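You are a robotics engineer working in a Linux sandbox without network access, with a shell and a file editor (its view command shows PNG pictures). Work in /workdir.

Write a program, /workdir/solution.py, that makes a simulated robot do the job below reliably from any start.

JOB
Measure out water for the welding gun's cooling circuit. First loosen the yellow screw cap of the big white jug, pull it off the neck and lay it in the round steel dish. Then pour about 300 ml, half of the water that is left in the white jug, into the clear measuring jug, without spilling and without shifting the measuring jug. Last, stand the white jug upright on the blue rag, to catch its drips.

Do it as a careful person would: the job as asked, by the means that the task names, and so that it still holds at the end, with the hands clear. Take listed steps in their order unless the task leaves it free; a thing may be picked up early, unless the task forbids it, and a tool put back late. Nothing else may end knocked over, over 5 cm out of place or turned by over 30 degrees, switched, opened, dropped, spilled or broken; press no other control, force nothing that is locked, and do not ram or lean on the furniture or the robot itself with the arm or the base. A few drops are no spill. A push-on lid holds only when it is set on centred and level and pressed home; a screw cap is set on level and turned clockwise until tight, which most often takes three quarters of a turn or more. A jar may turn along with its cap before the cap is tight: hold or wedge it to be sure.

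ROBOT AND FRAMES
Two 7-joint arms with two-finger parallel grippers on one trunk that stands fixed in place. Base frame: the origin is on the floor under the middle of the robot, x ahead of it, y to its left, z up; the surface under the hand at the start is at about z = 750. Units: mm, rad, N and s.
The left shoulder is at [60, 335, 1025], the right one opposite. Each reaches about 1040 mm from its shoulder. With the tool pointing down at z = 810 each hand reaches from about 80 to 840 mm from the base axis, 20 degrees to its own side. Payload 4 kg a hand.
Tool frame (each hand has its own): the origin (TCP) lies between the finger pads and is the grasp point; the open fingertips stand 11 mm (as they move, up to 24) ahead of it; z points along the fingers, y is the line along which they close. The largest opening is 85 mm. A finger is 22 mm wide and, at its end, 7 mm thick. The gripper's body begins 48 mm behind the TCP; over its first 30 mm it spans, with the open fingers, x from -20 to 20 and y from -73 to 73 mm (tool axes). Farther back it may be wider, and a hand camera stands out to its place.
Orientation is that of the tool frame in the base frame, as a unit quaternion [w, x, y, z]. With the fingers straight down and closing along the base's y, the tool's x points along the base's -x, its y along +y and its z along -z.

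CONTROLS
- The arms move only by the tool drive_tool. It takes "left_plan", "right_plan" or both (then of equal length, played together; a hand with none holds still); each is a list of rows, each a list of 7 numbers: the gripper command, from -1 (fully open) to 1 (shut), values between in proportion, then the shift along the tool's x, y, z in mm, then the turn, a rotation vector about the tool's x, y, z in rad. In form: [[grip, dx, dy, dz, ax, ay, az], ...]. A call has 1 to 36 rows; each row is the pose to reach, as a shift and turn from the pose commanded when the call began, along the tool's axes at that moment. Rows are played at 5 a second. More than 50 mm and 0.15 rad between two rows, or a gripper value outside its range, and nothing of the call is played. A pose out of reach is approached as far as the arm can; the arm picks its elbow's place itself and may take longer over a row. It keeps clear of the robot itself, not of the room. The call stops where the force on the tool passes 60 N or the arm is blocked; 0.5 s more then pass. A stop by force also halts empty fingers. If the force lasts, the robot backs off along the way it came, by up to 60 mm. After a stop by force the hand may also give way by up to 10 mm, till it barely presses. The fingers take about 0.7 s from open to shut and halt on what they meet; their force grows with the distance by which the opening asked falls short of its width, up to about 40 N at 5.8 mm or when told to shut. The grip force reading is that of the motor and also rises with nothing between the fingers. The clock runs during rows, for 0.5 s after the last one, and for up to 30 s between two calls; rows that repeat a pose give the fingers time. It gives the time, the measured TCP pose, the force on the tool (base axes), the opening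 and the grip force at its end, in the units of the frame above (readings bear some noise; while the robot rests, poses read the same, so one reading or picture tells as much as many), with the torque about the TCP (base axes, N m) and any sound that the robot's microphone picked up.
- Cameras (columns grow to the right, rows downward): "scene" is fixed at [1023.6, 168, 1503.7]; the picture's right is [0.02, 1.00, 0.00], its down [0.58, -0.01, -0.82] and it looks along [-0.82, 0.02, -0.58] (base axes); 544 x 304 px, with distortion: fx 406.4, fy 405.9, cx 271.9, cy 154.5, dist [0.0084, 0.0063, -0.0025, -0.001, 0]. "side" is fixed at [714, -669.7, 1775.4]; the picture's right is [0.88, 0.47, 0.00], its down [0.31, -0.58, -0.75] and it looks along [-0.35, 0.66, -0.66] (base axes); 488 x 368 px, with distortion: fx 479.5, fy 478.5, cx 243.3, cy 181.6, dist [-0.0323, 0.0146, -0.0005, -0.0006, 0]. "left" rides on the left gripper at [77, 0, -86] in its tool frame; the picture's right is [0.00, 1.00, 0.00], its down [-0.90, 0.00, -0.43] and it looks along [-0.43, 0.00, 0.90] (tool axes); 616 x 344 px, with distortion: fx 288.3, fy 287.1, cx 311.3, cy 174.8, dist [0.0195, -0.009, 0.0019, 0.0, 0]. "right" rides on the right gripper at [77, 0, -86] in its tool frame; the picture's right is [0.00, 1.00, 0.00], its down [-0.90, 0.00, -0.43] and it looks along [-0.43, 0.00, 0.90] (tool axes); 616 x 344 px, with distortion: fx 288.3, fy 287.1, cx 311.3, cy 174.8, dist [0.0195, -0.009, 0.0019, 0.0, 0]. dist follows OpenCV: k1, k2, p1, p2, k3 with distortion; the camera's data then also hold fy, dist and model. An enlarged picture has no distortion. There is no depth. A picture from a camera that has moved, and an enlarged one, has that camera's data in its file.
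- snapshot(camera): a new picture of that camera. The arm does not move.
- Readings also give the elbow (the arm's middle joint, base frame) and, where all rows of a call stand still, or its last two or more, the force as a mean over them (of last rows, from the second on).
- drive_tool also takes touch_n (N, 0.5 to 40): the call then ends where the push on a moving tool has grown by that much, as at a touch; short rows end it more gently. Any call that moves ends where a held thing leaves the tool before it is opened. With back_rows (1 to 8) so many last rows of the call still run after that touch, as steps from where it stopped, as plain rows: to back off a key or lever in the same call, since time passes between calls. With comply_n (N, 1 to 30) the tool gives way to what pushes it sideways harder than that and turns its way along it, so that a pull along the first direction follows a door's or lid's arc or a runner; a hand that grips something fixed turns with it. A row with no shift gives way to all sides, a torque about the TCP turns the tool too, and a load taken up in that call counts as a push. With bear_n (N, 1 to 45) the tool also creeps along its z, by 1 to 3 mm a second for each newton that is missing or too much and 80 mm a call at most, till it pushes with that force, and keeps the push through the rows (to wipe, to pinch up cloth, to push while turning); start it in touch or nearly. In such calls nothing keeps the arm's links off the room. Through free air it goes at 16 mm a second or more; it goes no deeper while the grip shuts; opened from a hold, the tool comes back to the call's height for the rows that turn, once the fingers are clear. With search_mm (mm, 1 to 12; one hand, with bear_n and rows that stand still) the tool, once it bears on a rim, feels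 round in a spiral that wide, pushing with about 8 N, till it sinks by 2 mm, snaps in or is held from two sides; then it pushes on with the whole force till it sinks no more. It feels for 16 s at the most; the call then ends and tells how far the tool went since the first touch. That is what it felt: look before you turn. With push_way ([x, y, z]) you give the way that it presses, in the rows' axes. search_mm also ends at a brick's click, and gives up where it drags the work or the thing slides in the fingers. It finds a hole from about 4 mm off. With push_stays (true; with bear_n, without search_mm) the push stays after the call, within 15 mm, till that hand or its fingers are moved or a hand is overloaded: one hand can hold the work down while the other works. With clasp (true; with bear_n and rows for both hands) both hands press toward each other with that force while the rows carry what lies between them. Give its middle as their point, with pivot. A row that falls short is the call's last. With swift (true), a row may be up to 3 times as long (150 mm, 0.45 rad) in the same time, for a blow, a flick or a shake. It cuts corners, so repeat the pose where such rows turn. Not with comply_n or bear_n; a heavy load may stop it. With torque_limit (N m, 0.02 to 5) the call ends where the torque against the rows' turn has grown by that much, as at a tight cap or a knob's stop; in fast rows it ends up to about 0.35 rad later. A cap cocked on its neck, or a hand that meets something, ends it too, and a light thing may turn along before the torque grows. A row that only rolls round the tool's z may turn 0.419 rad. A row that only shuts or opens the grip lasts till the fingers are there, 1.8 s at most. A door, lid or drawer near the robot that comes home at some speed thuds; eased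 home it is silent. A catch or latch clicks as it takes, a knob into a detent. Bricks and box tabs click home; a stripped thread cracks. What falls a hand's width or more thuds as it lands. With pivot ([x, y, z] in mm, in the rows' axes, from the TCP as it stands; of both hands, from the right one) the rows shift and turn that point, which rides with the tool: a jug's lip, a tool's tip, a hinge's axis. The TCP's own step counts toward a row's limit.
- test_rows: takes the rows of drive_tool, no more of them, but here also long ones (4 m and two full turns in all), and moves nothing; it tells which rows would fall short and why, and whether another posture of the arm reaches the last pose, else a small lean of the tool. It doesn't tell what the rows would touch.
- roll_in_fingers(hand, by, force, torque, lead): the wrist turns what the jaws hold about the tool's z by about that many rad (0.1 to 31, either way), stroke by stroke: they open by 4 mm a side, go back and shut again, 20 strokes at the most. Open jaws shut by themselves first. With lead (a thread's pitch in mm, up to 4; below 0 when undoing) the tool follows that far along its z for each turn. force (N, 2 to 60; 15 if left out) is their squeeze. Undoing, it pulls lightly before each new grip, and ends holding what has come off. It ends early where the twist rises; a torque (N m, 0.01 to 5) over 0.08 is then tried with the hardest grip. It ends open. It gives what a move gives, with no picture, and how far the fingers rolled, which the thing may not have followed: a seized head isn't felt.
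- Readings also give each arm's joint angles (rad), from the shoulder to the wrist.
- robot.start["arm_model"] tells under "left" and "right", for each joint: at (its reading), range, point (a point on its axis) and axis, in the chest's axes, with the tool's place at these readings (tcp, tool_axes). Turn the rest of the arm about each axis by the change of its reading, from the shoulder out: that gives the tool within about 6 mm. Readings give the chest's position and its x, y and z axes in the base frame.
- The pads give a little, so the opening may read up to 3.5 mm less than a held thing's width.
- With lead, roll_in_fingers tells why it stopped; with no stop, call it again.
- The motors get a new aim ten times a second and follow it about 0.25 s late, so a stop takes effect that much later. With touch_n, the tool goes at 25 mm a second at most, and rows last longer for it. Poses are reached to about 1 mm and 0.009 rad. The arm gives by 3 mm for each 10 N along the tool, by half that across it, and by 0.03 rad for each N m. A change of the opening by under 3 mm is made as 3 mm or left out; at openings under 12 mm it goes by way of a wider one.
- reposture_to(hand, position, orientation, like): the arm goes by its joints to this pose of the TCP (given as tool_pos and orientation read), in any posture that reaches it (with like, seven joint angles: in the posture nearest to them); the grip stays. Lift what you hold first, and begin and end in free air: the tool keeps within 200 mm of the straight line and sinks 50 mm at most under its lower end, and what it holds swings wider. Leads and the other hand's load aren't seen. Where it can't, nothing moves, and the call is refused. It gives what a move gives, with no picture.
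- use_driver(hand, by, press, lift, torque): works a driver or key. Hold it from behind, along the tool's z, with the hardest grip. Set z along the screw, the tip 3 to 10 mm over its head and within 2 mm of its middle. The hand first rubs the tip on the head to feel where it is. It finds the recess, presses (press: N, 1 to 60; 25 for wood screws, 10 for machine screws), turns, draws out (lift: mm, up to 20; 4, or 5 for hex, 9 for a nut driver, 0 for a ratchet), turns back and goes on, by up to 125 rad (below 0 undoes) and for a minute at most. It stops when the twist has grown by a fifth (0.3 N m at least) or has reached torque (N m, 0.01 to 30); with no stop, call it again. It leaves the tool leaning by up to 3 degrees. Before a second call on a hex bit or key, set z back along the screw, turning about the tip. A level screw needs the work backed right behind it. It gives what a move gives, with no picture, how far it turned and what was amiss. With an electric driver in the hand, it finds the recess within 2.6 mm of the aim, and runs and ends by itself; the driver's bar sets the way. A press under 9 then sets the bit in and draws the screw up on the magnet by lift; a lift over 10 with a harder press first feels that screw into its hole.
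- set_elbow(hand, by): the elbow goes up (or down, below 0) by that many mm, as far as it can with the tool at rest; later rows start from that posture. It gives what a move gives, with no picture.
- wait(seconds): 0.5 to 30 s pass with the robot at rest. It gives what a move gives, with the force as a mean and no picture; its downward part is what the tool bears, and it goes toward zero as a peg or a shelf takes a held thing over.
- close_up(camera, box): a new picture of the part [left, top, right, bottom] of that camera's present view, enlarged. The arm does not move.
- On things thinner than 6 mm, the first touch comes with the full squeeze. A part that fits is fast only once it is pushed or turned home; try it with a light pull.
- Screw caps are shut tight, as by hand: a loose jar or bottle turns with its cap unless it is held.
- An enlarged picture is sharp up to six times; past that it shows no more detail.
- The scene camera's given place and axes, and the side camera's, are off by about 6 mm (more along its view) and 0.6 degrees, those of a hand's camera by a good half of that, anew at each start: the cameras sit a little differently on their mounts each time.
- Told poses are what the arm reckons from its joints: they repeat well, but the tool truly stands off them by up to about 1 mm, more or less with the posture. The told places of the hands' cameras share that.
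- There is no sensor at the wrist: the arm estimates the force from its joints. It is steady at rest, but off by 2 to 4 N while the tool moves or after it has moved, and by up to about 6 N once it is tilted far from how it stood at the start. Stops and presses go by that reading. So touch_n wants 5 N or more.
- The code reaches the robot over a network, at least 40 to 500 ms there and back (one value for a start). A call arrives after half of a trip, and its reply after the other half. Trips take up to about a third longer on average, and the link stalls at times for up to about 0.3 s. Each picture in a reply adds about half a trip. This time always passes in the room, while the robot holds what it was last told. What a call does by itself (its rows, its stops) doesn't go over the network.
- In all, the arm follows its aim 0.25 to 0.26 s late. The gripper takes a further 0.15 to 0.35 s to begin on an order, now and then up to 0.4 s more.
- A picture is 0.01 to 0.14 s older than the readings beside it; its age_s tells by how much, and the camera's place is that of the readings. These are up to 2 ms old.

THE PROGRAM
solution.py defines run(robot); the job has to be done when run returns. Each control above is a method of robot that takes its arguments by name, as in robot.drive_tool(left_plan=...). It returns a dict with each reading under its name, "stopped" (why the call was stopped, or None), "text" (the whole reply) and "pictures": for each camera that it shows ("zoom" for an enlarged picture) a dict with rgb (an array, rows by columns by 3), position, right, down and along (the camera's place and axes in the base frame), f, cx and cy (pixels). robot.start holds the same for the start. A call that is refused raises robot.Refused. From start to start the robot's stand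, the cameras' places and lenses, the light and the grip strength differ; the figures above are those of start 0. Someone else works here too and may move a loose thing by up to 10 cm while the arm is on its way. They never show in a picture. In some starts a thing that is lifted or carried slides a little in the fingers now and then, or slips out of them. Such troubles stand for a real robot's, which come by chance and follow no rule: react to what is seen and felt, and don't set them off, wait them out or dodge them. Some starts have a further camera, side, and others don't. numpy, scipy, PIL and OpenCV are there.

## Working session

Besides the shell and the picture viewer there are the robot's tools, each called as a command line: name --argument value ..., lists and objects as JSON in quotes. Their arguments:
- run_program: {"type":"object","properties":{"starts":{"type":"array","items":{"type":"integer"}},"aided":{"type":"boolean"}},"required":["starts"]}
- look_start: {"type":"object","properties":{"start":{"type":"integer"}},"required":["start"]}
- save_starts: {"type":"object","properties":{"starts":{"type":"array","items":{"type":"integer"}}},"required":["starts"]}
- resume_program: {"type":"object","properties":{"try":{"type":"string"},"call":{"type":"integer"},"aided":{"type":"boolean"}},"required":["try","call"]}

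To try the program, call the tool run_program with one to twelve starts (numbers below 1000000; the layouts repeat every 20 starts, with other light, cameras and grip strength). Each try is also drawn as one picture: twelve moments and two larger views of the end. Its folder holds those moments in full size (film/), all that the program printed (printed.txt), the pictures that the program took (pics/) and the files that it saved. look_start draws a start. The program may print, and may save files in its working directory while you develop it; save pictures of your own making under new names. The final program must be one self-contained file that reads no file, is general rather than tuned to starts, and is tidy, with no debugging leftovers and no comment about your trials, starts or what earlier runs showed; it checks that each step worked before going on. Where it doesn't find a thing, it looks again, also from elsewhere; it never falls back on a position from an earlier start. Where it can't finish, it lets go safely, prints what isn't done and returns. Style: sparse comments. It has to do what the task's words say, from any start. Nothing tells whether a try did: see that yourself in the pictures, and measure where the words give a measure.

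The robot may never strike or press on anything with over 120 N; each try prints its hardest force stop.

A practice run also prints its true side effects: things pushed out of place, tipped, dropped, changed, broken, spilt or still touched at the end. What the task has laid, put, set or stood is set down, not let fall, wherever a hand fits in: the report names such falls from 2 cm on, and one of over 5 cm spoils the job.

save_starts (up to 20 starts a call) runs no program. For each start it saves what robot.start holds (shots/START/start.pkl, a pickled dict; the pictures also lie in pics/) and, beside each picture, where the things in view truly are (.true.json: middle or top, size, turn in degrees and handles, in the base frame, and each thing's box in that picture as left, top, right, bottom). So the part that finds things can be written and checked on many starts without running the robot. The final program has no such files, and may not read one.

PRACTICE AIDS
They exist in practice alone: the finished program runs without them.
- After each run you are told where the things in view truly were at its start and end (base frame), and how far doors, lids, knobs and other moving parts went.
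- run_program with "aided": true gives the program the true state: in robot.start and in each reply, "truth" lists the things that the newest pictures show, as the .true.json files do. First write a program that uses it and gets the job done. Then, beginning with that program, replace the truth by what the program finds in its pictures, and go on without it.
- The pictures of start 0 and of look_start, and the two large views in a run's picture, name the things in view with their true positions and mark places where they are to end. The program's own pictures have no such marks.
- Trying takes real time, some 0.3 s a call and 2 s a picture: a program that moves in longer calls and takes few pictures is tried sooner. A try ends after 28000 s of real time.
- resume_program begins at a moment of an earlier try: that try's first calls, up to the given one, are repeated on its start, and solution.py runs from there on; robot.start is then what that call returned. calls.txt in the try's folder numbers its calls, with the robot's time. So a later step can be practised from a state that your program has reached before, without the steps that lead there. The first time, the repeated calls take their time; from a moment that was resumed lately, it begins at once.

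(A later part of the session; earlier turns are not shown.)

run_program --starts '[9,10,11,12,13,14,15,16,17,18,19]' --aided true

```text
start 9: the program ran to its end; ended at 198 s after 84 calls; force stops 0; side effects: none; picture: runs/017_start9/film.png
truly, at the start (base frame, mm): deionised water jug middle [450.0, 150.0, 884.0], turned -90.0 degrees; measuring jug middle [445.0, 430.0, 822.0], turned 0.0 degrees; shop rag middle [413.0, -92.0, 753.0], its own corners [[316.0, 2.0, 753.0], [317.0, -183.0, 753.0], [503.0, -183.0, 755.0], [503.0, 2.0, 753.0]], 100% lying open; lid middle [450.0, 150.0, 1010.0], turned -90.0 degrees; marker pen middle [568.0, -90.0, 759.0], turned -95.0 degrees; reinforcing bracket middle [610.0, 92.0, 775.0], turned -83.0 degrees; worn electrode cap middle [630.0, 15.0, 761.0], turned -90.0 degrees; wire brush middle [575.0, 520.0, 770.0], turned -86.0 degrees; worn electrode cap middle [630.0, -75.0, 761.0], turned -90.0 degrees; worn electrode cap middle [650.0, -30.0, 761.0], turned -90.0 degrees; reinforcing bracket middle [606.0, 308.0, 775.0], turned -86.0 degrees; reinforcing bracket middle [606.0, 164.0, 775.0], turned -88.0 degrees
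truly, at the end (base frame, mm): deionised water jug middle [408.0, -90.0, 888.0], turned -3.0 degrees; measuring jug middle [445.0, 430.0, 822.0], turned 0.0 degrees; shop rag middle [409.0, -95.0, 753.0], its own corners [[318.0, 5.0, 753.0], [308.0, -181.0, 753.0], [494.0, -191.0, 755.0], [504.0, -7.0, 753.0]], 100% lying open; marker pen middle [568.0, -90.0, 759.0], turned -95.0 degrees; worn electrode cap middle [630.0, -75.0, 761.0], turned -90.0 degrees; worn electrode cap middle [650.0, -30.0, 761.0], turned -90.0 degrees; clamp switch middle [441.0, -480.0, 839.0], turned to 0.0 degrees (shut 0.0, open 60.0); worn electrode cap middle [630.0, 15.0, 761.0], turned -90.0 degrees; blue reset button middle [355.0, -480.0, 834.0], slid to -0.0 (shut 0.0, open 4.0); weld switch middle [441.0, -555.0, 839.0], turned to 0.0 degrees (shut 0.0, open 60.0); reinforcing bracket middle [610.0, 92.0, 775.0], turned -83.0 degrees; zero count button middle [355.0, -555.0, 834.0], slid to -0.0 (shut 0.0, open 4.0); reinforcing bracket middle [606.0, 164.0, 775.0], turned -88.0 degrees; program dial middle [441.0, -630.0, 839.0], turned to 0.0 degrees (shut 0.0, open 90.0)
truly, parts that move: clamp switch turns from 0 (shut) to 60 (open) degrees: 0 at the start, 0 to 0 on the way, 0 at the end; blue reset button slides from 0 (shut) to 4 (open) mm: -0 at the start, -0 to -0 on the way, -0 at the end; weld switch turns from 0 (shut) to 60 (open) degrees: 0 at the start, 0 to 0 on the way, 0 at the end; zero count button slides from 0 (shut) to 4 (open) mm: -0 at the start, -0 to -0 on the way, -0 at the end; yellow toggle lever turns from 0 (shut) to 60 (open) degrees: -0.1 at the start, -0.1 to -0.1 on the way, -0.1 at the end; blue air valve turns from 0 (shut) to 90 (open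) degrees: 0 at the start, 0 to 0 on the way, 0 at the end; program dial turns from 0 (shut) to 90 (open) degrees: 0 at the start, 0 to 0 on the way, 0 at the end
25665 | w 85.1 23.9 32.1
        T 158.2 deion[543, 345, 1010]144.0,97 (mouth [447. 417. 995.] in hand [ -7.  22. 253.] err [-3. -2.  1.] [ 0.  0. -0.] rot [-6. -2.  9.])
158.2 mouth [-1.   0.3  0. ] 0.9321302175521851 | w 85.1 23.9 31.9
158.2 dry 96.84977725303118 [1.641, 0.963, 0.838, 1.307, -1.63, -0.291, -0.515] | w 85.1 23.9 31.9
        T 159.3 deion[546, 344, 1008]153.0,92 (mouth [ 450.  417. 1004.] in hand [ -8.  21. 254.] err [-4. -2.  2.] [ 0. -0. -0.] rot [-5. -3.  9.])
        T 162.1 deion[510, 191, 1031]-33.0,69 (mouth [ 416.  254. 1074.] in hand [-10.  27. 253.] err [-6.  4.  2.] [-2. -1.  1.] rot [-8. -3. 11.])
        T 166.9 deion[417, -89, 1076]-9.0,3 (mouth [ 417.  -83. 1197.] in hand [ -6.  16. 251.] err [-3. -7. -2.] [ 2. -0. -1.] rot [-3. -2.  9.])
166.9 upright | w 85.1 23.9 32.0
172.3 spot rag Sighting(place=array([411.7, -86.7, 753. ]), quality=0.9621986746788025, heading=0) | w 85.1 23.9 31.8
        T 174.3 deion[415, -86, 1050]2.0,3 (mouth [ 414.  -81. 1171.] in hand [ -5.  17. 250.] err [-2. -6. -2.] [ 3.  1. -0.] rot [-3. -1.  9.])
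        T 176.2 deion[416, -86, 955]2.0,3 (mouth [ 415.  -80. 1076.] in hand [ -6.  17. 250.] err [-3. -7. -2.] [3. 0. 0.] rot [-3. -2. 10.])
178.7 spot rag Sighting(place=array([410. , -86.7, 753. ]), quality=0.5855711102485657, heading=0) | w 85.1 23.9 32.1
        T 185.4 deion[416, -86, 955]2.0,2 (mouth [ 415.  -82. 1076.] in hand [ -6.  19. 250.] err [-3. -4. -2.] [2. 0. 1.] rot [-4. -2. 10.])
185.4 gauge [-6.   4.7  0. ] 0.9946654438972473 bar [-66.9  -3.1 164.9] | w 85.1 23.9 31.5
185.4 gauge [0.  0.3 0. ] 0.9942457675933838 bar [-66.9  -3.1 165. ] | w 85.1 23.9 31.5
        T 186.7 deion[409, -87, 944]1.0,1 (mouth [ 407.  -88. 1065.] in hand [ -8.  28. 248.] err [ 3.  0. -3.] [-0.  1.  1.] rot [-8. -2. 12.])
      stop drive_tool 190.5 stopped in row 15 (right hand): the force on the tool changed by as much as was asked; the commanded pose now lies on the row's line, as far along as the tool got
        T 190.5 deion[409, -87, 889]1.0,1 (mouth [ 408.  -85. 1010.] in hand [ -7.  26. 249.] err [ 3. -2. -2.] [1. 1. 1.] rot [-7. -2. 12.])
190.5 down [408.3 -87.8 757.2] | w 85.1 23.9 31.5
        T 192.1 deion[405, -89, 888]-2.0,1 shop [409, -95, 753]None,None
        T 195.1 deion[408, -90, 888]-3.0,0
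197.4 spot open jug Sighting(place=array([409.6, -89.8, 750. ]), quality=np.float64(0.9848938871795031), heading=np.float64(178.5)) | w 85.1 42.4 0.1
Done, with about 300 ml in the measuring jug.

start 10: the program ran to its end; ended at 311 s after 144 calls; force stops 0; side effects: none; picture: runs/017_start10/film.png
truly, at the start (base frame, mm): deionised water jug middle [450.0, 100.0, 884.0], turned -90.0 degrees; measuring jug middle [445.0, 380.0, 822.0], turned 0.0 degrees; shop rag middle [413.0, -142.0, 753.0], its own corners [[316.0, -48.0, 753.0], [317.0, -233.0, 753.0], [503.0, -233.0, 755.0], [503.0, -48.0, 753.0]], 100% lying open; lid middle [450.0, 100.0, 1010.0], turned -90.0 degrees; marker pen middle [568.0, -140.0, 759.0], turned -95.0 degrees; reinforcing bracket middle [610.0, 42.0, 775.0], turned -83.0 degrees; worn electrode cap middle [630.0, -35.0, 761.0], turned -90.0 degrees; worn electrode cap middle [630.0, -125.0, 761.0], turned -90.0 degrees; worn electrode cap middle [650.0, -80.0, 761.0], turned -90.0 degrees
truly, at the end (base frame, mm): deionised water jug middle [403.0, -137.0, 888.0], turned 10.0 degrees; measuring jug middle [445.0, 380.0, 822.0], turned 0.0 degrees; shop rag middle [399.0, -136.0, 753.0], its own corners [[297.0, -48.0, 753.0], [309.0, -233.0, 753.0], [495.0, -222.0, 755.0], [483.0, -37.0, 753.0]], 100% lying open; marker pen middle [568.0, -140.0, 759.0], turned -95.0 degrees; worn electrode cap middle [630.0, -125.0, 761.0], turned -90.0 degrees; worn electrode cap middle [650.0, -80.0, 761.0], turned -90.0 degrees; worn electrode cap middle [630.0, -35.0, 761.0], turned -90.0 degrees; clamp switch middle [441.0, -530.0, 839.0], turned to 0.0 degrees (shut 0.0, open 60.0); blue reset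 button middle [355.0, -530.0, 834.0], slid to -0.0 (shut 0.0, open 4.0); reinforcing bracket middle [610.0, 42.0, 775.0], turned -83.0 degrees; reinforcing bracket middle [606.0, 114.0, 775.0], turned -88.0 degrees; zero count button middle [355.0, -605.0, 834.0], slid to -0.0 (shut 0.0, open 4.0); blue bracket tray middle [610.0, 150.0, 759.0], turned -90.0 degrees
truly, parts that move: blue reset button slides from 0 (shut) to 4 (open) mm: -0 at the start, -0 to -0 on the way, -0 at the end; green cooling water valve turns from 0 (shut) to 90 (open) degrees: 0 at the start, 0 to 0 on the way, 0 at the end; blue air valve turns from 0 (shut) to 90 (open) degrees: 0 at the start, 0 to 0 on the way, 0 at the end; clamp switch turns from 0 (shut) to 60 (open) degrees: 0 at the start, 0 to 0 on the way, 0 at the end; zero count button slides from 0 (shut) to 4 (open) mm: -0 at the start, -0 to -0 on the way, -0 at the end; weld switch turns from 0 (shut) to 60 (open) degrees: 0 at the start, 0 to 0 on the way, 0 at the end
9.9,  750. ]), quality=np.float64(0.991893398668327), heading=np.float64(180.0)) | w 85.1 42.2 0.0
        T 266.6 deion[399, -132, 888]4.0,2 shop [400, -137, 753]None,None
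        T 269.0 deion[400, -137, 888]4.0,1 (mouth [ 399. -135. 1009.] in hand [  2.  -3. 259.] err [ 2. -3.  4.] [1. 1. 3.] rot [1. 1. 3.])
269.0 bar | w 85.1 24.1 40.0
        T 275.8 deion[400, -140, 907]5.0,4 (mouth [ 395. -133. 1028.] in hand [  5.  -5. 254.] err [ 3. -7.  2.] [0. 0. 2.] rot [3. 2. 5.])
275.8 lifted | w 85.1 24.4 39.9
        T 279.0 deion[402, -140, 1078]5.0,4 (mouth [ 396. -134. 1199.] in hand [  6.  -3. 254.] err [ 4. -5.  2.] [-0.  1.  3.] rot [3. 3. 5.])
279.0 lifted | w 85.1 24.4 39.6
        T 280.4 deion[405, -132, 1081]-6.0,1 (mouth [ 403. -132. 1202.] in hand [  5.  -3. 254.] err [ 4. -4.  2.] [-0.  1.  4.] rot [2. 2. 6.])
280.4 upright | w 85.1 24.4 40.3
285.7 spot rag Sighting(place=array([ 400. , -133.3,  753. ]), quality=0.936755359172821, heading=5) | w 85.1 24.4 39.9
        T 288.1 deion[399, -129, 1054]4.0,1 (mouth [ 397. -129. 1175.] in hand [  5.  -3. 254.] err [ 4. -5.  2.] [0. 1. 4.] rot [3. 3. 6.])
        T 289.9 deion[399, -133, 953]5.0,6 (mouth [ 396. -144. 1073.] in hand [  5.  13. 248.] err [ 4. 11. -5.] [-5.  2.  9.] rot [-2.  3. 11.])
        T 291.4 deion[399, -134, 953]5.0,7 (mouth [ 395. -146. 1073.] in hand [  6.  15. 247.] err [ 5. 13. -6.] [-6.  3. 10.] rot [-3.  4. 12.])
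292.2 spot rag Sighting(place=array([ 400. , -133.3,  753. ]), quality=0.6019905209541321, heading=5) | w 85.1 24.4 39.6
299.0 gauge [  4.3 -12.    0. ] 0.992314338684082 bar [-70.4  -3.3 158.4] | w 85.1 24.4 40.4
299.0 gauge [-0.3 -0.7  0. ] 0.9934752583503723 bar [-69.9  -3.3 158.3] | w 85.1 24.4 40.4
        T 300.5 deion[400, -136, 941]9.0,2 (mouth [ 398. -139. 1062.] in hand [  7.  -5. 248.] err [ 1.  5. -4.] [-1.  1. 10.] rot [7. 4. 9.])
      stop drive_tool 304.0 stopped in row 14 (right hand): the force on the tool changed by as much as was asked; the commanded pose now lies on the row's line, as far along as the tool got
        T 304.0 deion[400, -136, 889]10.0,1 (mouth [ 400. -138. 1010.] in hand [  7.  -6. 247.] err [ 2.  4. -5.] [-1.  1. 10.] rot [7. 4. 9.])
304.0 down [ 398.7 -132.7  759.9] | w 85.1 24.1 40.6
        T 305.4 deion[403, -137, 888]10.0,0
310.9 spot open jug Sighting(place=array([ 403.1, -136.4,  750. ]), quality=np.float64(0.9874003207912294), heading=np.float64(189.0)) | w 85.1 42.2 0.1
Done, with about 300 ml in the measuring jug.

start 11: the program ran to its end; ended at 193 s after 78 calls; force stops 0; side effects: none; picture: runs/017_start11/film.png
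truly, at the start (base frame, mm): deionised water jug middle [400.0, 100.0, 884.0], turned -90.0 degrees; measuring jug middle [395.0, 380.0, 822.0], turned 0.0 degrees; shop rag middle [363.0, -142.0, 753.0], its own corners [[266.0, -48.0, 753.0], [267.0, -233.0, 753.0], [453.0, -233.0, 755.0], [453.0, -48.0, 753.0]], 100% lying open; lid middle [400.0, 100.0, 1010.0], turned -90.0 degrees; marker pen middle [518.0, -140.0, 759.0], turned -95.0 degrees; worn electrode cap middle [580.0, -35.0, 761.0], turned -90.0 degrees; reinforcing bracket middle [560.0, 42.0, 775.0], turned -83.0 degrees; worn electrode cap middle [580.0, -125.0, 761.0], turned -90.0 degrees; worn electrode cap middle [600.0, -80.0, 761.0], turned -90.0 degrees; reinforcing bracket middle [556.0, 114.0, 775.0], turned -88.0 degrees
truly, at the end (base frame, mm): deionised water jug middle [368.0, -147.0, 888.0], turned 4.0 degrees; measuring jug middle [395.0, 380.0, 822.0], turned 0.0 degrees; shop rag middle [361.0, -141.0, 753.0], its own corners [[265.0, -47.0, 753.0], [266.0, -233.0, 753.0], [452.0, -232.0, 755.0], [451.0, -47.0, 753.0]], 100% lying open; marker pen middle [518.0, -140.0, 759.0], turned -95.0 degrees; worn electrode cap middle [580.0, -125.0, 761.0], turned -90.0 degrees; worn electrode cap middle [600.0, -80.0, 761.0], turned -90.0 degrees; worn electrode cap middle [580.0, -35.0, 761.0], turned -90.0 degrees; clamp switch middle [391.0, -530.0, 839.0], turned to 0.0 degrees (shut 0.0, open 60.0); blue reset button middle [305.0, -530.0, 834.0], slid to -0.0 (shut 0.0, open 4.0); reinforcing bracket middle [560.0, 42.0, 775.0], turned -83.0 degrees; weld switch middle [391.0, -605.0, 839.0], turned to 0.0 degrees (shut 0.0, open 60.0); zero count button middle [305.0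, -605.0, 834.0], slid to -0.0 (shut 0.0, open 4.0); reinforcing bracket middle [556.0, 114.0, 775.0], turned -88.0 degrees; program dial middle [391.0, -680.0, 839.0], turned to 0.0 degrees (shut 0.0, open 90.0)
truly, parts that move: clamp switch turns from 0 (shut) to 60 (open) degrees: 0 at the start, 0 to 0 on the way, 0 at the end; blue reset button slides from 0 (shut) to 4 (open) mm: -0 at the start, -0 to -0 on the way, -0 at the end; yellow toggle lever turns from 0 (shut) to 60 (open) degrees: -0.1 at the start, -0.1 to -0.1 on the way, -0.1 at the end; green cooling water valve turns from 0 (shut) to 90 (open) degrees: 0 at the start, 0 to 0 on the way, 0 at the end; blue air valve turns from 0 (shut) to 90 (open) degrees: 0 at the start, 0 to 0 on the way, 0 at the end; weld switch turns from 0 (shut) to 60 (open) degrees: 0 at the start, 0 to 0 on the way, 0 at the end; zero count button slides from 0 (shut) to 4 (open) mm: -0 at the start, -0 to -0 on the way, -0 at the end; program dial turns from 0 (shut) to 90 (open) degrees: 0 at the start, 0 to 0 on the way, 0 at the end
. ] 0.44296581039042204 | w 85.1 23.9 34.7
152.2 mouth [-1.7  0.7  0. ] 0.9695234894752502 | w 85.1 23.9 34.7
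152.2 floor [380.2 377.8 750. ] rim [[379.3 379.3 894. ]] 0.35822249787818977 | w 85.1 23.9 34.7
        T 155.3 deion[518, 335, 1009]162.0,96 (mouth [404. 374. 997.] in hand [ -2.   1. 254.] err [-7. -1.  2.] [-1. -1.  0.] rot [2. 0. 3.])
155.3 mouth [-1.3  0.3  0. ] 0.9660723805427551 | w 85.1 23.9 34.9
155.3 dry 96.876152196727 [1.442, 0.716, 0.674, 1.567, -2.576, 0.346, 0.857] | w 85.1 23.9 34.9
        T 157.0 deion[519, 334, 1011]152.0,92 (mouth [ 405.  374. 1007.] in hand [ -2.   0. 254.] err [-6. -2.  3.] [-0. -1.  0.] rot [2. 1. 3.])
        T 159.8 deion[470, 174, 1032]-18.0,69 (mouth [ 364.  212. 1075.] in hand [ -2.   1. 254.] err [-6. -1.  3.] [-0. -1.  1.] rot [2. 0. 3.])
        T 164.9 deion[361, -146, 1078]-7.0,2 (mouth [ 359. -149. 1199.] in hand [  2.   8. 251.] err [-2.  5. -0.] [-1.  1.  4.] rot [1. 2. 7.])
164.9 upright | w 85.1 23.9 34.9
169.7 spot rag Sighting(place=array([ 361.7, -140. ,  753. ]), quality=0.9249557256698608, heading=0) | w 85.1 23.9 35.0
        T 171.3 deion[365, -143, 1051]3.0,2 (mouth [ 363. -146. 1172.] in hand [  3.   9. 251.] err [-1.  7. -1.] [-1.  1.  5.] rot [1. 2. 7.])
        T 173.1 deion[366, -144, 956]4.0,3 (mouth [ 362. -140. 1077.] in hand [  4.   2. 250.] err [-1. -1. -1.] [2. 2. 4.] rot [4. 3. 6.])
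174.8 spot rag Sighting(place=array([ 361.7, -138.3,  753. ]), quality=0.6322205662727356, heading=0) | w 85.1 23.9 34.6
181.6 gauge [-0.3  0.   0. ] 0.9945932030677795 bar [-72.   -3.  162.2] | w 85.1 23.9 34.8
181.6 gauge [0. 0. 0.] 0.9945932030677795 bar [-72.   -3.  162.2] | w 85.1 23.9 34.8
        T 182.7 deion[366, -142, 946]4.0,3 (mouth [ 363. -147. 1067.] in hand [  2.  11. 250.] err [-1.  9. -1.] [-2.  2.  5.] rot [0. 3. 8.])
      stop drive_tool 186.4 stopped in row 16 (right hand): the force on the tool changed by as much as was asked; the commanded pose now lies on the row's line, as far along as the tool got
        T 186.4 deion[366, -142, 889]4.0,2 (mouth [ 364. -145. 1010.] in hand [  3.   9. 251.] err [-0.  6. -1.] [-1.  2.  5.] rot [1. 3. 8.])
186.4 down [ 360.8 -138.   756.1] | w 85.1 23.9 35.1
        T 188.0 deion[366, -146, 888]4.0,1
        T 191.0 deion[368, -147, 888]4.0,0
193.2 spot open jug Sighting(place=array([ 366.2, -148.4,  750. ]), quality=np.float64(0.9653801471272597), heading=np.float64(183.0)) | w 85.1 42.4 0.0
Done, with about 300 ml in the measuring jug.

start 12: the program ran to its end; ended at 365 s after 152 calls; force stops 0; side effects: none; picture: runs/017_start12/film.png
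truly, at the start (base frame, mm): deionised water jug middle [450.0, 100.0, 884.0], turned -90.0 degrees; measuring jug middle [445.0, 380.0, 822.0], turned 0.0 degrees; shop rag middle [413.0, -142.0, 753.0], its own corners [[316.0, -48.0, 753.0], [317.0, -233.0, 753.0], [503.0, -233.0, 755.0], [503.0, -48.0, 753.0]], 100% lying open; lid middle [450.0, 100.0, 1010.0], turned -90.0 degrees; marker pen middle [568.0, -140.0, 759.0], turned -95.0 degrees; worn electrode cap middle [630.0, -125.0, 761.0], turned -90.0 degrees; worn electrode cap middle [630.0, -35.0, 761.0], turned -90.0 degrees; worn electrode cap middle [650.0, -80.0, 761.0], turned -90.0 degrees; reinforcing bracket middle [610.0, 42.0, 775.0], turned -83.0 degrees; reinforcing bracket middle [606.0, 114.0, 775.0], turned -88.0 degrees
truly, at the end (base frame, mm): deionised water jug middle [430.0, -146.0, 888.0], turned -1.0 degrees; measuring jug middle [445.0, 380.0, 822.0], turned 0.0 degrees; shop rag middle [425.0, -132.0, 753.0], its own corners [[325.0, -42.0, 753.0], [334.0, -227.0, 753.0], [519.0, -220.0, 755.0], [511.0, -35.0, 753.0]], 100% lying open; marker pen middle [568.0, -140.0, 759.0], turned -95.0 degrees; clamp switch middle [441.0, -530.0, 839.0], turned to 0.0 degrees (shut 0.0, open 60.0); worn electrode cap middle [630.0, -125.0, 761.0], turned -90.0 degrees; blue reset button middle [355.0, -530.0, 834.0], slid to -0.0 (shut 0.0, open 4.0); worn electrode cap middle [650.0, -80.0, 761.0], turned -90.0 degrees
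truly, parts that move: clamp switch turns from 0 (shut) to 60 (open) degrees: 0 at the start, 0 to 0 on the way, 0 at the end; blue reset button slides from 0 (shut) to 4 (open) mm: -0 at the start, -0 to -0 on the way, -0 at the end; yellow toggle lever turns from 0 (shut) to 60 (open) degrees: -0.1 at the start, -0.1 to -0.1 on the way, -0.1 at the end; blue air valve turns from 0 (shut) to 90 (open) degrees: 0 at the start, 0 to 0 on the way, 0 at the end; weld switch turns from 0 (shut) to 60 (open) degrees: 0 at the start, 0 to 0 on the way, 0 at the end; zero count button slides from 0 (shut) to 4 (open) mm: -0 at the start, -0 to -0 on the way, -0 at the end; program dial turns from 0 (shut) to 90 (open) degrees: 0 at the start, 0 to 0 on the way, 0 at the end
.3 42.4 0.2
        T 295.3 deion[419, -142, 888]0.0,1
        T 297.1 deion[421, -145, 888]-1.0,0 (mouth [ 422. -145. 1009.] in hand [ -2.  -0. 259.] err [-2. -0.  4.] [-0. -0. -1.] rot [-0. -0. -1.])
297.1 bar | w 85.3 23.9 35.9
        T 304.8 deion[423, -145, 912]-1.0,1 (mouth [ 422. -143. 1033.] in hand [ -1.  -1. 258.] err [-3. -2.  6.] [-2. -1. -4.] rot [ 0.  0. -1.])
304.8 lifted | w 85.3 23.9 36.0
        T 308.2 deion[426, -145, 1044]-8.0,12 (mouth [ 414. -123. 1162.] in hand [  5. -23. 217.] err [  3. -26. -34.] [  8.   4. -11.] rot [10.  6. -8.]) shop [433, -140, 753]None,None
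308.2 lifted | w 85.3 23.9 36.2
        T 309.8 deion[440, -133, 1047]-20.0,9 (mouth [ 425. -140. 1167.] in hand [ 10.   4. 219.] err [  9.   1. -33.] [-5.  6. -6.] rot [-3.  8. -3.])
309.8 upright | w 85.3 23.9 36.1
315.6 spot rag Sighting(place=array([ 433.3, -136.7,  753. ]), quality=0.958696722984314, heading=-5) | w 85.3 23.9 35.8
        T 317.3 deion[438, -126, 1020]-16.0,8 (mouth [ 432. -110. 1140.] in hand [  5. -23. 217.] err [  4. -26. -34.] [  8.   5. -11.] rot [10.  6. -8.])
        T 319.2 deion[437, -129, 926]-16.0,9 (mouth [ 423. -137. 1046.] in hand [ 10.   4. 220.] err [ 10.   1. -32.] [-5.  6. -6.] rot [-3.  8. -3.])
321.9 spot rag Sighting(place=array([ 433.3, -135. ,  753. ]), quality=0.4884977638721466, heading=-5) | w 85.3 23.9 35.9
Setback: the left hand fell short: None
329.0 SETBACK stand_jug | w 85.3 23.9 35.6
        T 335.3 deion[426, -137, 922]-11.0,9 (mouth [ 413. -147. 1042.] in hand [  9.   4. 219.] err [  8.   0. -33.] [-5.  6. -6.] rot [-3.  7. -4.])
      stop drive_tool 337.9 stopped in row 9 (right hand): the force on the tool changed by as much as was asked; the commanded pose now lies on the row's line, as far along as the tool got
        T 337.9 deion[424, -137, 894]-11.0,8 (mouth [ 414. -147. 1014.] in hand [  9.   4. 219.] err [  9.   1. -33.] [-5.  6. -6.] rot [-2.  7. -3.]) shop [429, -138, 753]None,None
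337.9 down [ 418.  -146.1  791.9] | w 85.3 23.9 35.7
        T 342.4 deion[427, -147, 889]-1.0,2 shop [425, -132, 753]None,None
      stop drive_tool 345.3 stopped in row 9 (right hand): the force on the tool changed by as much as was asked; the commanded pose now lies on the row's line, as far along as the tool got
        T 345.3 deion[427, -145, 888]-1.0,1
        T 348.4 deion[430, -146, 888]-1.0,0
Setback: the left hand fell short: None
362.2 SETBACK stand_jug | w 85.3 42.4 0.0
Not done: standing the white jug on the rag

start 13: the program ran to its end; ended at 202 s after 79 calls; force stops 0; side effects: none; picture: runs/017_start13/film.png
truly, at the start (base frame, mm): deionised water jug middle [400.0, 100.0, 884.0], turned -90.0 degrees; measuring jug middle [395.0, 380.0, 822.0], turned 0.0 degrees; shop rag middle [363.0, -142.0, 753.0], its own corners [[266.0, -48.0, 753.0], [267.0, -233.0, 753.0], [453.0, -233.0, 755.0], [453.0, -48.0, 753.0]], 100% lying open; lid middle [400.0, 100.0, 1010.0], turned -90.0 degrees; wire brush middle [525.0, 470.0, 770.0], turned -86.0 degrees; reinforcing bracket middle [556.0, 258.0, 775.0], turned -86.0 degrees; marker pen middle [518.0, -140.0, 759.0], turned -95.0 degrees; reinforcing bracket middle [560.0, 42.0, 775.0], turned -83.0 degrees; worn electrode cap middle [580.0, -35.0, 761.0], turned -90.0 degrees; reinforcing bracket middle [560.0, 186.0, 775.0], turned -96.0 degrees; reinforcing bracket middle [556.0, 114.0, 775.0], turned -88.0 degrees; worn electrode cap middle [580.0, -125.0, 761.0], turned -90.0 degrees; worn electrode cap middle [600.0, -80.0, 761.0], turned -90.0 degrees; parts dish middle [370.0, 580.0, 771.0], turned -90.0 degrees; blue bracket tray middle [560.0, 150.0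, 759.0], turned -90.0 degrees
truly, at the end (base frame, mm): deionised water jug middle [365.0, -156.0, 888.0], turned 5.0 degrees; measuring jug middle [395.0, 380.0, 822.0], turned 0.0 degrees; shop rag middle [358.0, -141.0, 753.0], its own corners [[263.0, -45.0, 753.0], [260.0, -230.0, 753.0], [446.0, -234.0, 755.0], [449.0, -48.0, 753.0]], 100% lying open; marker pen middle [518.0, -140.0, 759.0], turned -95.0 degrees; worn electrode cap middle [580.0, -125.0, 761.0], turned -90.0 degrees; worn electrode cap middle [600.0, -80.0, 761.0], turned -90.0 degrees; worn electrode cap middle [580.0, -35.0, 761.0], turned -90.0 degrees; clamp switch middle [391.0, -530.0, 839.0], turned to 0.0 degrees (shut 0.0, open 60.0); blue reset button middle [305.0, -530.0, 834.0], slid to -0.0 (shut 0.0, open 4.0); reinforcing bracket middle [560.0, 42.0, 775.0], turned -83.0 degrees; weld switch middle [391.0, -605.0, 839.0], turned to 0.0 degrees (shut 0.0, open 60.0); zero count button middle [305.0, -605.0, 834.0], slid to -0.0 (shut 0.0, open 4.0); reinforcing bracket middle [556.0, 114.0, 775.0], turned -88.0 degrees
truly, parts that move: clamp switch turns from 0 (shut) to 60 (open) degrees: 0 at the start, 0 to 0 on the way, 0 at the end; blue reset button slides from 0 (shut) to 4 (open) mm: -0 at the start, -0 to -0 on the way, -0 at the end; green cooling water valve turns from 0 (shut) to 90 (open) degrees: 0 at the start, 0 to 0 on the way, 0 at the end; blue air valve turns from 0 (shut) to 90 (open) degrees: 0 at the start, 0 to 0 on the way, 0 at the end; weld switch turns from 0 (shut) to 60 (open) degrees: 0 at the start, 0 to 0 on the way, 0 at the end; zero count button slides from 0 (shut) to 4 (open) mm: -0 at the start, -0 to -0 on the way, -0 at the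 end
.1 23.9 33.1
        T 161.0 deion[518, 337, 1004]160.0,96 (mouth [403. 372. 992.] in hand [ -0.   2. 255.] err [ 0. -1. -3.] [-2. -1.  0.] rot [ 0. -0.  3.])
161.0 mouth [ 0.3 -3.7  0. ] 0.9355412721633911 | w 85.1 23.9 33.0
161.0 dry 97.0510022297092 [1.422, 0.709, 0.637, 1.573, -2.625, 0.344, 0.93] | w 85.1 23.9 33.0
        T 162.6 deion[519, 336, 1003]139.0,91 (mouth [ 404.  374. 1002.] in hand [ -0.   1. 254.] err [ 0. -2. -3.] [-2. -1.  0.] rot [ 1. -0.  3.])
        T 165.6 deion[474, 177, 1029]-19.0,69 (mouth [ 365.  207. 1073.] in hand [ -1.   4. 254.] err [-1.  1. -3.] [-3. -2.  0.] rot [-1. -1.  3.])
        T 170.0 deion[363, -145, 1074]-9.0,2 (mouth [ 362. -149. 1195.] in hand [  1.   3. 251.] err [ 2.  0. -6.] [-2.  0.  1.] rot [-0.  1.  4.])
170.0 upright | w 85.1 23.9 32.7
        T 171.3 deion[362, -147, 1074]-8.0,1 (mouth [ 362. -149. 1195.] in hand [  2.   4. 250.] err [ 2.  0. -7.] [-1.  0.  2.] rot [1. 1. 5.])
174.9 spot rag Sighting(place=array([ 360., -140.,  753.]), quality=0.9653424024581909, heading=0) | w 85.1 23.9 32.5
        T 177.5 deion[359, -141, 1043]4.0,2 (mouth [ 355. -142. 1164.] in hand [  4.   6. 250.] err [ 5.  2. -8.] [-1.  2.  4.] rot [1. 3. 7.])
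        T 179.6 deion[358, -141, 950]4.0,2 (mouth [ 356. -144. 1071.] in hand [  3.   8. 250.] err [ 4.  5. -7.] [-1.  1.  5.] rot [1. 2. 8.])
181.4 spot rag Sighting(place=array([ 361.7, -138.3,  753. ]), quality=0.5916571021080017, heading=0) | w 85.1 23.9 32.6
188.3 gauge [ 0.7 -0.3  0. ] 0.9905165433883667 bar [-68.5  -3.  156.6] | w 85.1 23.9 33.0
188.3 gauge [0.3 0.  0. ] 0.9906584620475769 bar [-68.8  -3.  156.6] | w 85.1 23.9 33.0
        T 189.9 deion[361, -140, 939]4.0,2 (mouth [ 358. -137. 1060.] in hand [  5.   2. 249.] err [ 4. -1. -8.] [1. 2. 4.] rot [4. 3. 7.])
      stop drive_tool 193.1 stopped in row 13 (right hand): the force on the tool changed by as much as was asked; the commanded pose now lies on the row's line, as far along as the tool got
        T 193.1 deion[362, -144, 891]6.0,6 (mouth [ 361. -155. 1011.] in hand [  2.  19. 244.] err [  2.  16. -13.] [-5.  2. 10.] rot [-2.  3. 13.]) shop [358, -141, 753]None,None
193.1 down [ 359.4 -137.3  769.8] | w 85.1 23.9 32.7
        T 194.6 deion[362, -157, 888]5.0,1
        T 199.0 deion[365, -156, 888]5.0,0
201.6 spot open jug Sighting(place=array([ 364.7, -157.6,  750. ]), quality=np.float64(0.9975109798461487), heading=np.float64(184.5)) | w 85.1 42.3 0.1
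Done, with about 300 ml in the measuring jug.

start 14: the program ran to its end; ended at 297 s after 123 calls; force stops 0; side effects: none; picture: runs/017_start14/film.png
truly, at the start (base frame, mm): deionised water jug middle [450.0, 100.0, 884.0], turned -90.0 degrees; measuring jug middle [445.0, 380.0, 822.0], turned 0.0 degrees; shop rag middle [413.0, -142.0, 753.0], its own corners [[316.0, -48.0, 753.0], [317.0, -233.0, 753.0], [503.0, -233.0, 755.0], [503.0, -48.0, 753.0]], 100% lying open; lid middle [450.0, 100.0, 1010.0], turned -90.0 degrees; marker pen middle [568.0, -140.0, 759.0], turned -95.0 degrees; worn electrode cap middle [630.0, -125.0, 761.0], turned -90.0 degrees; worn electrode cap middle [630.0, -35.0, 761.0], turned -90.0 degrees; worn electrode cap middle [650.0, -80.0, 761.0], turned -90.0 degrees; reinforcing bracket middle [610.0, 42.0, 775.0], turned -83.0 degrees
truly, at the end (base frame, mm): deionised water jug middle [409.0, -143.0, 888.0], turned 7.0 degrees; measuring jug middle [445.0, 380.0, 822.0], turned 0.0 degrees; shop rag middle [406.0, -139.0, 753.0], its own corners [[305.0, -49.0, 753.0], [316.0, -235.0, 753.0], [501.0, -225.0, 755.0], [491.0, -40.0, 753.0]], 100% lying open; marker pen middle [568.0, -140.0, 759.0], turned -95.0 degrees; worn electrode cap middle [630.0, -125.0, 761.0], turned -90.0 degrees; worn electrode cap middle [650.0, -80.0, 761.0], turned -90.0 degrees; worn electrode cap middle [630.0, -35.0, 761.0], turned -90.0 degrees; clamp switch middle [441.0, -530.0, 839.0], turned to 0.0 degrees (shut 0.0, open 60.0); blue reset button middle [355.0, -530.0, 834.0], slid to -0.0 (shut 0.0, open 4.0); reinforcing bracket middle [610.0, 42.0, 775.0], turned -83.0 degrees; zero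 count button middle [355.0, -605.0, 834.0], slid to -0.0 (shut 0.0, open 4.0); reinforcing bracket middle [606.0, 114.0, 775.0], turned -88.0 degrees
truly, parts that move: green cooling water valve turns from 0 (shut) to 90 (open) degrees: 0 at the start, 0 to 0 on the way, 0 at the end; blue air valve turns from 0 (shut) to 90 (open) degrees: 0 at the start, 0 to 0 on the way, 0 at the end; clamp switch turns from 0 (shut) to 60 (open) degrees: 0 at the start, 0 to 0 on the way, 0 at the end; blue reset button slides from 0 (shut) to 4 (open) mm: -0 at the start, -0 to -0 on the way, -0 at the end; zero count button slides from 0 (shut) to 4 (open) mm: -0 at the start, -0 to -0 on the way, -0 at the end; weld switch turns from 0 (shut) to 60 (open) degrees: 0 at the start, 0 to 0 on the way, 0 at the end
back: the left hand fell short: None
235.4 SETBACK stand_jug | w 85.2 42.4 0.0
239.3 spot open jug Sighting(place=array([ 411.7, -144.6,  750. ]), quality=np.float64(0.9739117848741519), heading=np.float64(183.0)) | w 85.2 42.4 0.0
        T 248.1 deion[410, -139, 888]5.0,2
        T 249.8 deion[411, -143, 888]5.0,0 (mouth [ 411. -143. 1009.] in hand [ -1.   2. 259.] err [-1.  2.  4.] [-1. -0.  2.] rot [-1. -0.  2.])
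249.8 bar | w 85.2 24.1 31.7
        T 258.3 deion[411, -143, 912]5.0,1 (mouth [ 410. -141. 1033.] in hand [ -0.  -0. 258.] err [-2. -1.  6.] [-2. -1. -0.] rot [1. 0. 2.])
258.3 lifted | w 85.2 24.1 31.6
        T 261.7 deion[414, -153, 1076]10.0,9 (mouth [ 404. -137. 1196.] in hand [  6.  -6. 251.] err [ 5. -7. -1.] [5. 2. 5.] rot [8. 3. 7.])
261.7 lifted | w 85.2 24.1 31.3
        T 263.2 deion[411, -144, 1074]-7.0,7 (mouth [ 403. -153. 1194.] in hand [  5.  16. 247.] err [ 5. 15. -6.] [-5.  3.  8.] rot [-3.  5. 10.])
263.2 upright | w 85.2 24.1 32.1
269.6 spot rag Sighting(place=array([ 405. , -136.7,  753. ]), quality=0.9342073202133179, heading=5) | w 85.2 24.1 31.6
        T 271.6 deion[406, -139, 1046]3.0,6 (mouth [ 399. -147. 1167.] in hand [  7.  12. 247.] err [ 6. 10. -6.] [-3.  4.  7.] rot [-0.  5.  9.])
        T 273.5 deion[406, -140, 952]4.0,7 (mouth [ 400. -152. 1072.] in hand [  5.  16. 246.] err [ 5. 15. -7.] [-6.  3.  7.] rot [-3.  4. 10.])
276.3 spot rag Sighting(place=array([ 405. , -136.7,  753. ]), quality=0.6256920099258423, heading=5) | w 85.2 24.1 32.4
283.4 gauge [  4.7 -10.7   0. ] 0.9935594201087952 bar [-71.   -3.3 158.7] | w 85.2 24.1 31.6
283.4 gauge [-0.3 -1.   0. ] 0.9957701563835144 bar [-70.4  -3.3 158.6] | w 85.2 24.1 31.6
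        T 285.3 deion[407, -141, 942]7.0,2 (mouth [ 404. -138. 1063.] in hand [  6.  -8. 246.] err [ 1.  2. -6.] [2. 1. 7.] rot [9. 4. 6.])
      stop drive_tool 289.0 stopped in row 15 (right hand): the force on the tool changed by as much as was asked; the commanded pose now lies on the row's line, as far along as the tool got
        T 289.0 deion[407, -141, 889]7.0,1 (mouth [ 407. -143. 1010.] in hand [  6.  -4. 246.] err [ 1.  6. -6.] [-1.  1.  8.] rot [7. 4. 6.]) shop [406, -139, 753]None,None
289.0 down [ 403.2 -136.5  761. ] | w 85.2 24.1 32.0
        T 290.6 deion[409, -143, 888]7.0,0
296.4 spot open jug Sighting(place=array([ 408.2, -142.2,  750. ]), quality=np.float64(0.9715040617166621), heading=np.float64(187.5)) | w 85.2 42.4 0.1
Done, with about 300 ml in the measuring jug.

start 15: the program ran to its end; ended at 211 s after 79 calls; force stops 0; side effects: none; picture: runs/017_start15/film.png
truly, at the start (base frame, mm): deionised water jug middle [400.0, 100.0, 884.0], turned -90.0 degrees; measuring jug middle [395.0, 380.0, 822.0], turned 0.0 degrees; shop rag middle [363.0, -142.0, 753.0], its own corners [[266.0, -48.0, 753.0], [267.0, -233.0, 753.0], [453.0, -233.0, 755.0], [453.0, -48.0, 753.0]], 100% lying open; lid middle [400.0, 100.0, 1010.0], turned -90.0 degrees; reinforcing bracket middle [560.0, 42.0, 775.0], turned -83.0 degrees; marker pen middle [518.0, -140.0, 759.0], turned -95.0 degrees; worn electrode cap middle [580.0, -35.0, 761.0], turned -90.0 degrees; reinforcing bracket middle [556.0, 114.0, 775.0], turned -88.0 degrees; worn electrode cap middle [580.0, -125.0, 761.0], turned -90.0 degrees; worn electrode cap middle [600.0, -80.0, 761.0], turned -90.0 degrees; blue bracket tray middle [560.0, 150.0,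 759.0], turned -90.0 degrees
truly, at the end (base frame, mm): deionised water jug middle [366.0, -163.0, 888.0], turned 7.0 degrees; measuring jug middle [395.0, 380.0, 822.0], turned 0.0 degrees; shop rag middle [357.0, -141.0, 753.0], its own corners [[264.0, -44.0, 753.0], [258.0, -229.0, 753.0], [443.0, -236.0, 755.0], [450.0, -51.0, 753.0]], 100% lying open; marker pen middle [518.0, -140.0, 759.0], turned -95.0 degrees; worn electrode cap middle [580.0, -125.0, 761.0], turned -90.0 degrees; worn electrode cap middle [600.0, -80.0, 761.0], turned -90.0 degrees; worn electrode cap middle [580.0, -35.0, 761.0], turned -90.0 degrees; clamp switch middle [391.0, -530.0, 839.0], turned to 0.0 degrees (shut 0.0, open 60.0); blue reset button middle [305.0, -530.0, 834.0], slid to -0.0 (shut 0.0, open 4.0); reinforcing bracket middle [560.0, 42.0, 775.0], turned -83.0 degrees; zero count button middle [305.0, -605.0, 834.0], slid to -0.0 (shut 0.0, open 4.0); reinforcing bracket middle [556.0, 114.0, 775.0], turned -88.0 degrees
truly, parts that move: blue reset button slides from 0 (shut) to 4 (open) mm: -0 at the start, -0 to -0 on the way, -0 at the end; yellow toggle lever turns from 0 (shut) to 60 (open) degrees: -0.1 at the start, -0.1 to -0.1 on the way, -0.1 at the end; green cooling water valve turns from 0 (shut) to 90 (open) degrees: 0 at the start, 0 to 0 on the way, 0 at the end; blue air valve turns from 0 (shut) to 90 (open) degrees: 0 at the start, 0 to 0 on the way, 0 at the end; clamp switch turns from 0 (shut) to 60 (open) degrees: 0 at the start, 0 to 0 on the way, 0 at the end; zero count button slides from 0 (shut) to 4 (open) mm: -0 at the start, -0 to -0 on the way, -0 at the end
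331, 1009]141.0,97 (mouth [403. 372. 994.] in hand [  4.  -9. 241.] err [-2.  0. -1.] [0. 0. 2.] rot [7. 3. 1.])
166.9 mouth [ 0.  -1.3  0. ] 0.9114902019500732 | w 84.8 24.0 38.8
166.9 dry 96.99556568470824 [1.21, 0.635, 0.323, 1.497, -2.241, 0.194, 0.735] | w 84.8 24.0 38.8
        T 168.4 deion[514, 331, 1005]72.0,90 (mouth [ 399.  368. 1005.] in hand [  1.  -4. 245.] err [-5.  5.  2.] [-2. -2.  4.] rot [5. 1. 3.])
        T 171.2 deion[472, 170, 1030]-5.0,68 (mouth [ 364.  200. 1075.] in hand [  1.   1. 245.] err [-6. 10.  1.] [-4. -2.  5.] rot [3. 1. 4.])
        T 175.7 deion[366, -139, 1079]-5.0,4 (mouth [ 367. -147. 1200.] in hand [  1.   1. 243.] err [-5. 10. -0.] [-4. -1.  5.] rot [3. 2. 3.])
175.7 upright | w 84.8 24.0 38.4
        T 180.8 deion[367, -151, 1075]1.0,4 (mouth [ 364. -158. 1196.] in hand [  3.  11. 240.] err [-3. 20. -5.] [-3.  2. 13.] rot [ 4.  4. 12.])
180.8 spot rag Sighting(place=array([ 360., -140.,  753.]), quality=0.9594441652297974, heading=0) | w 84.8 24.0 39.0
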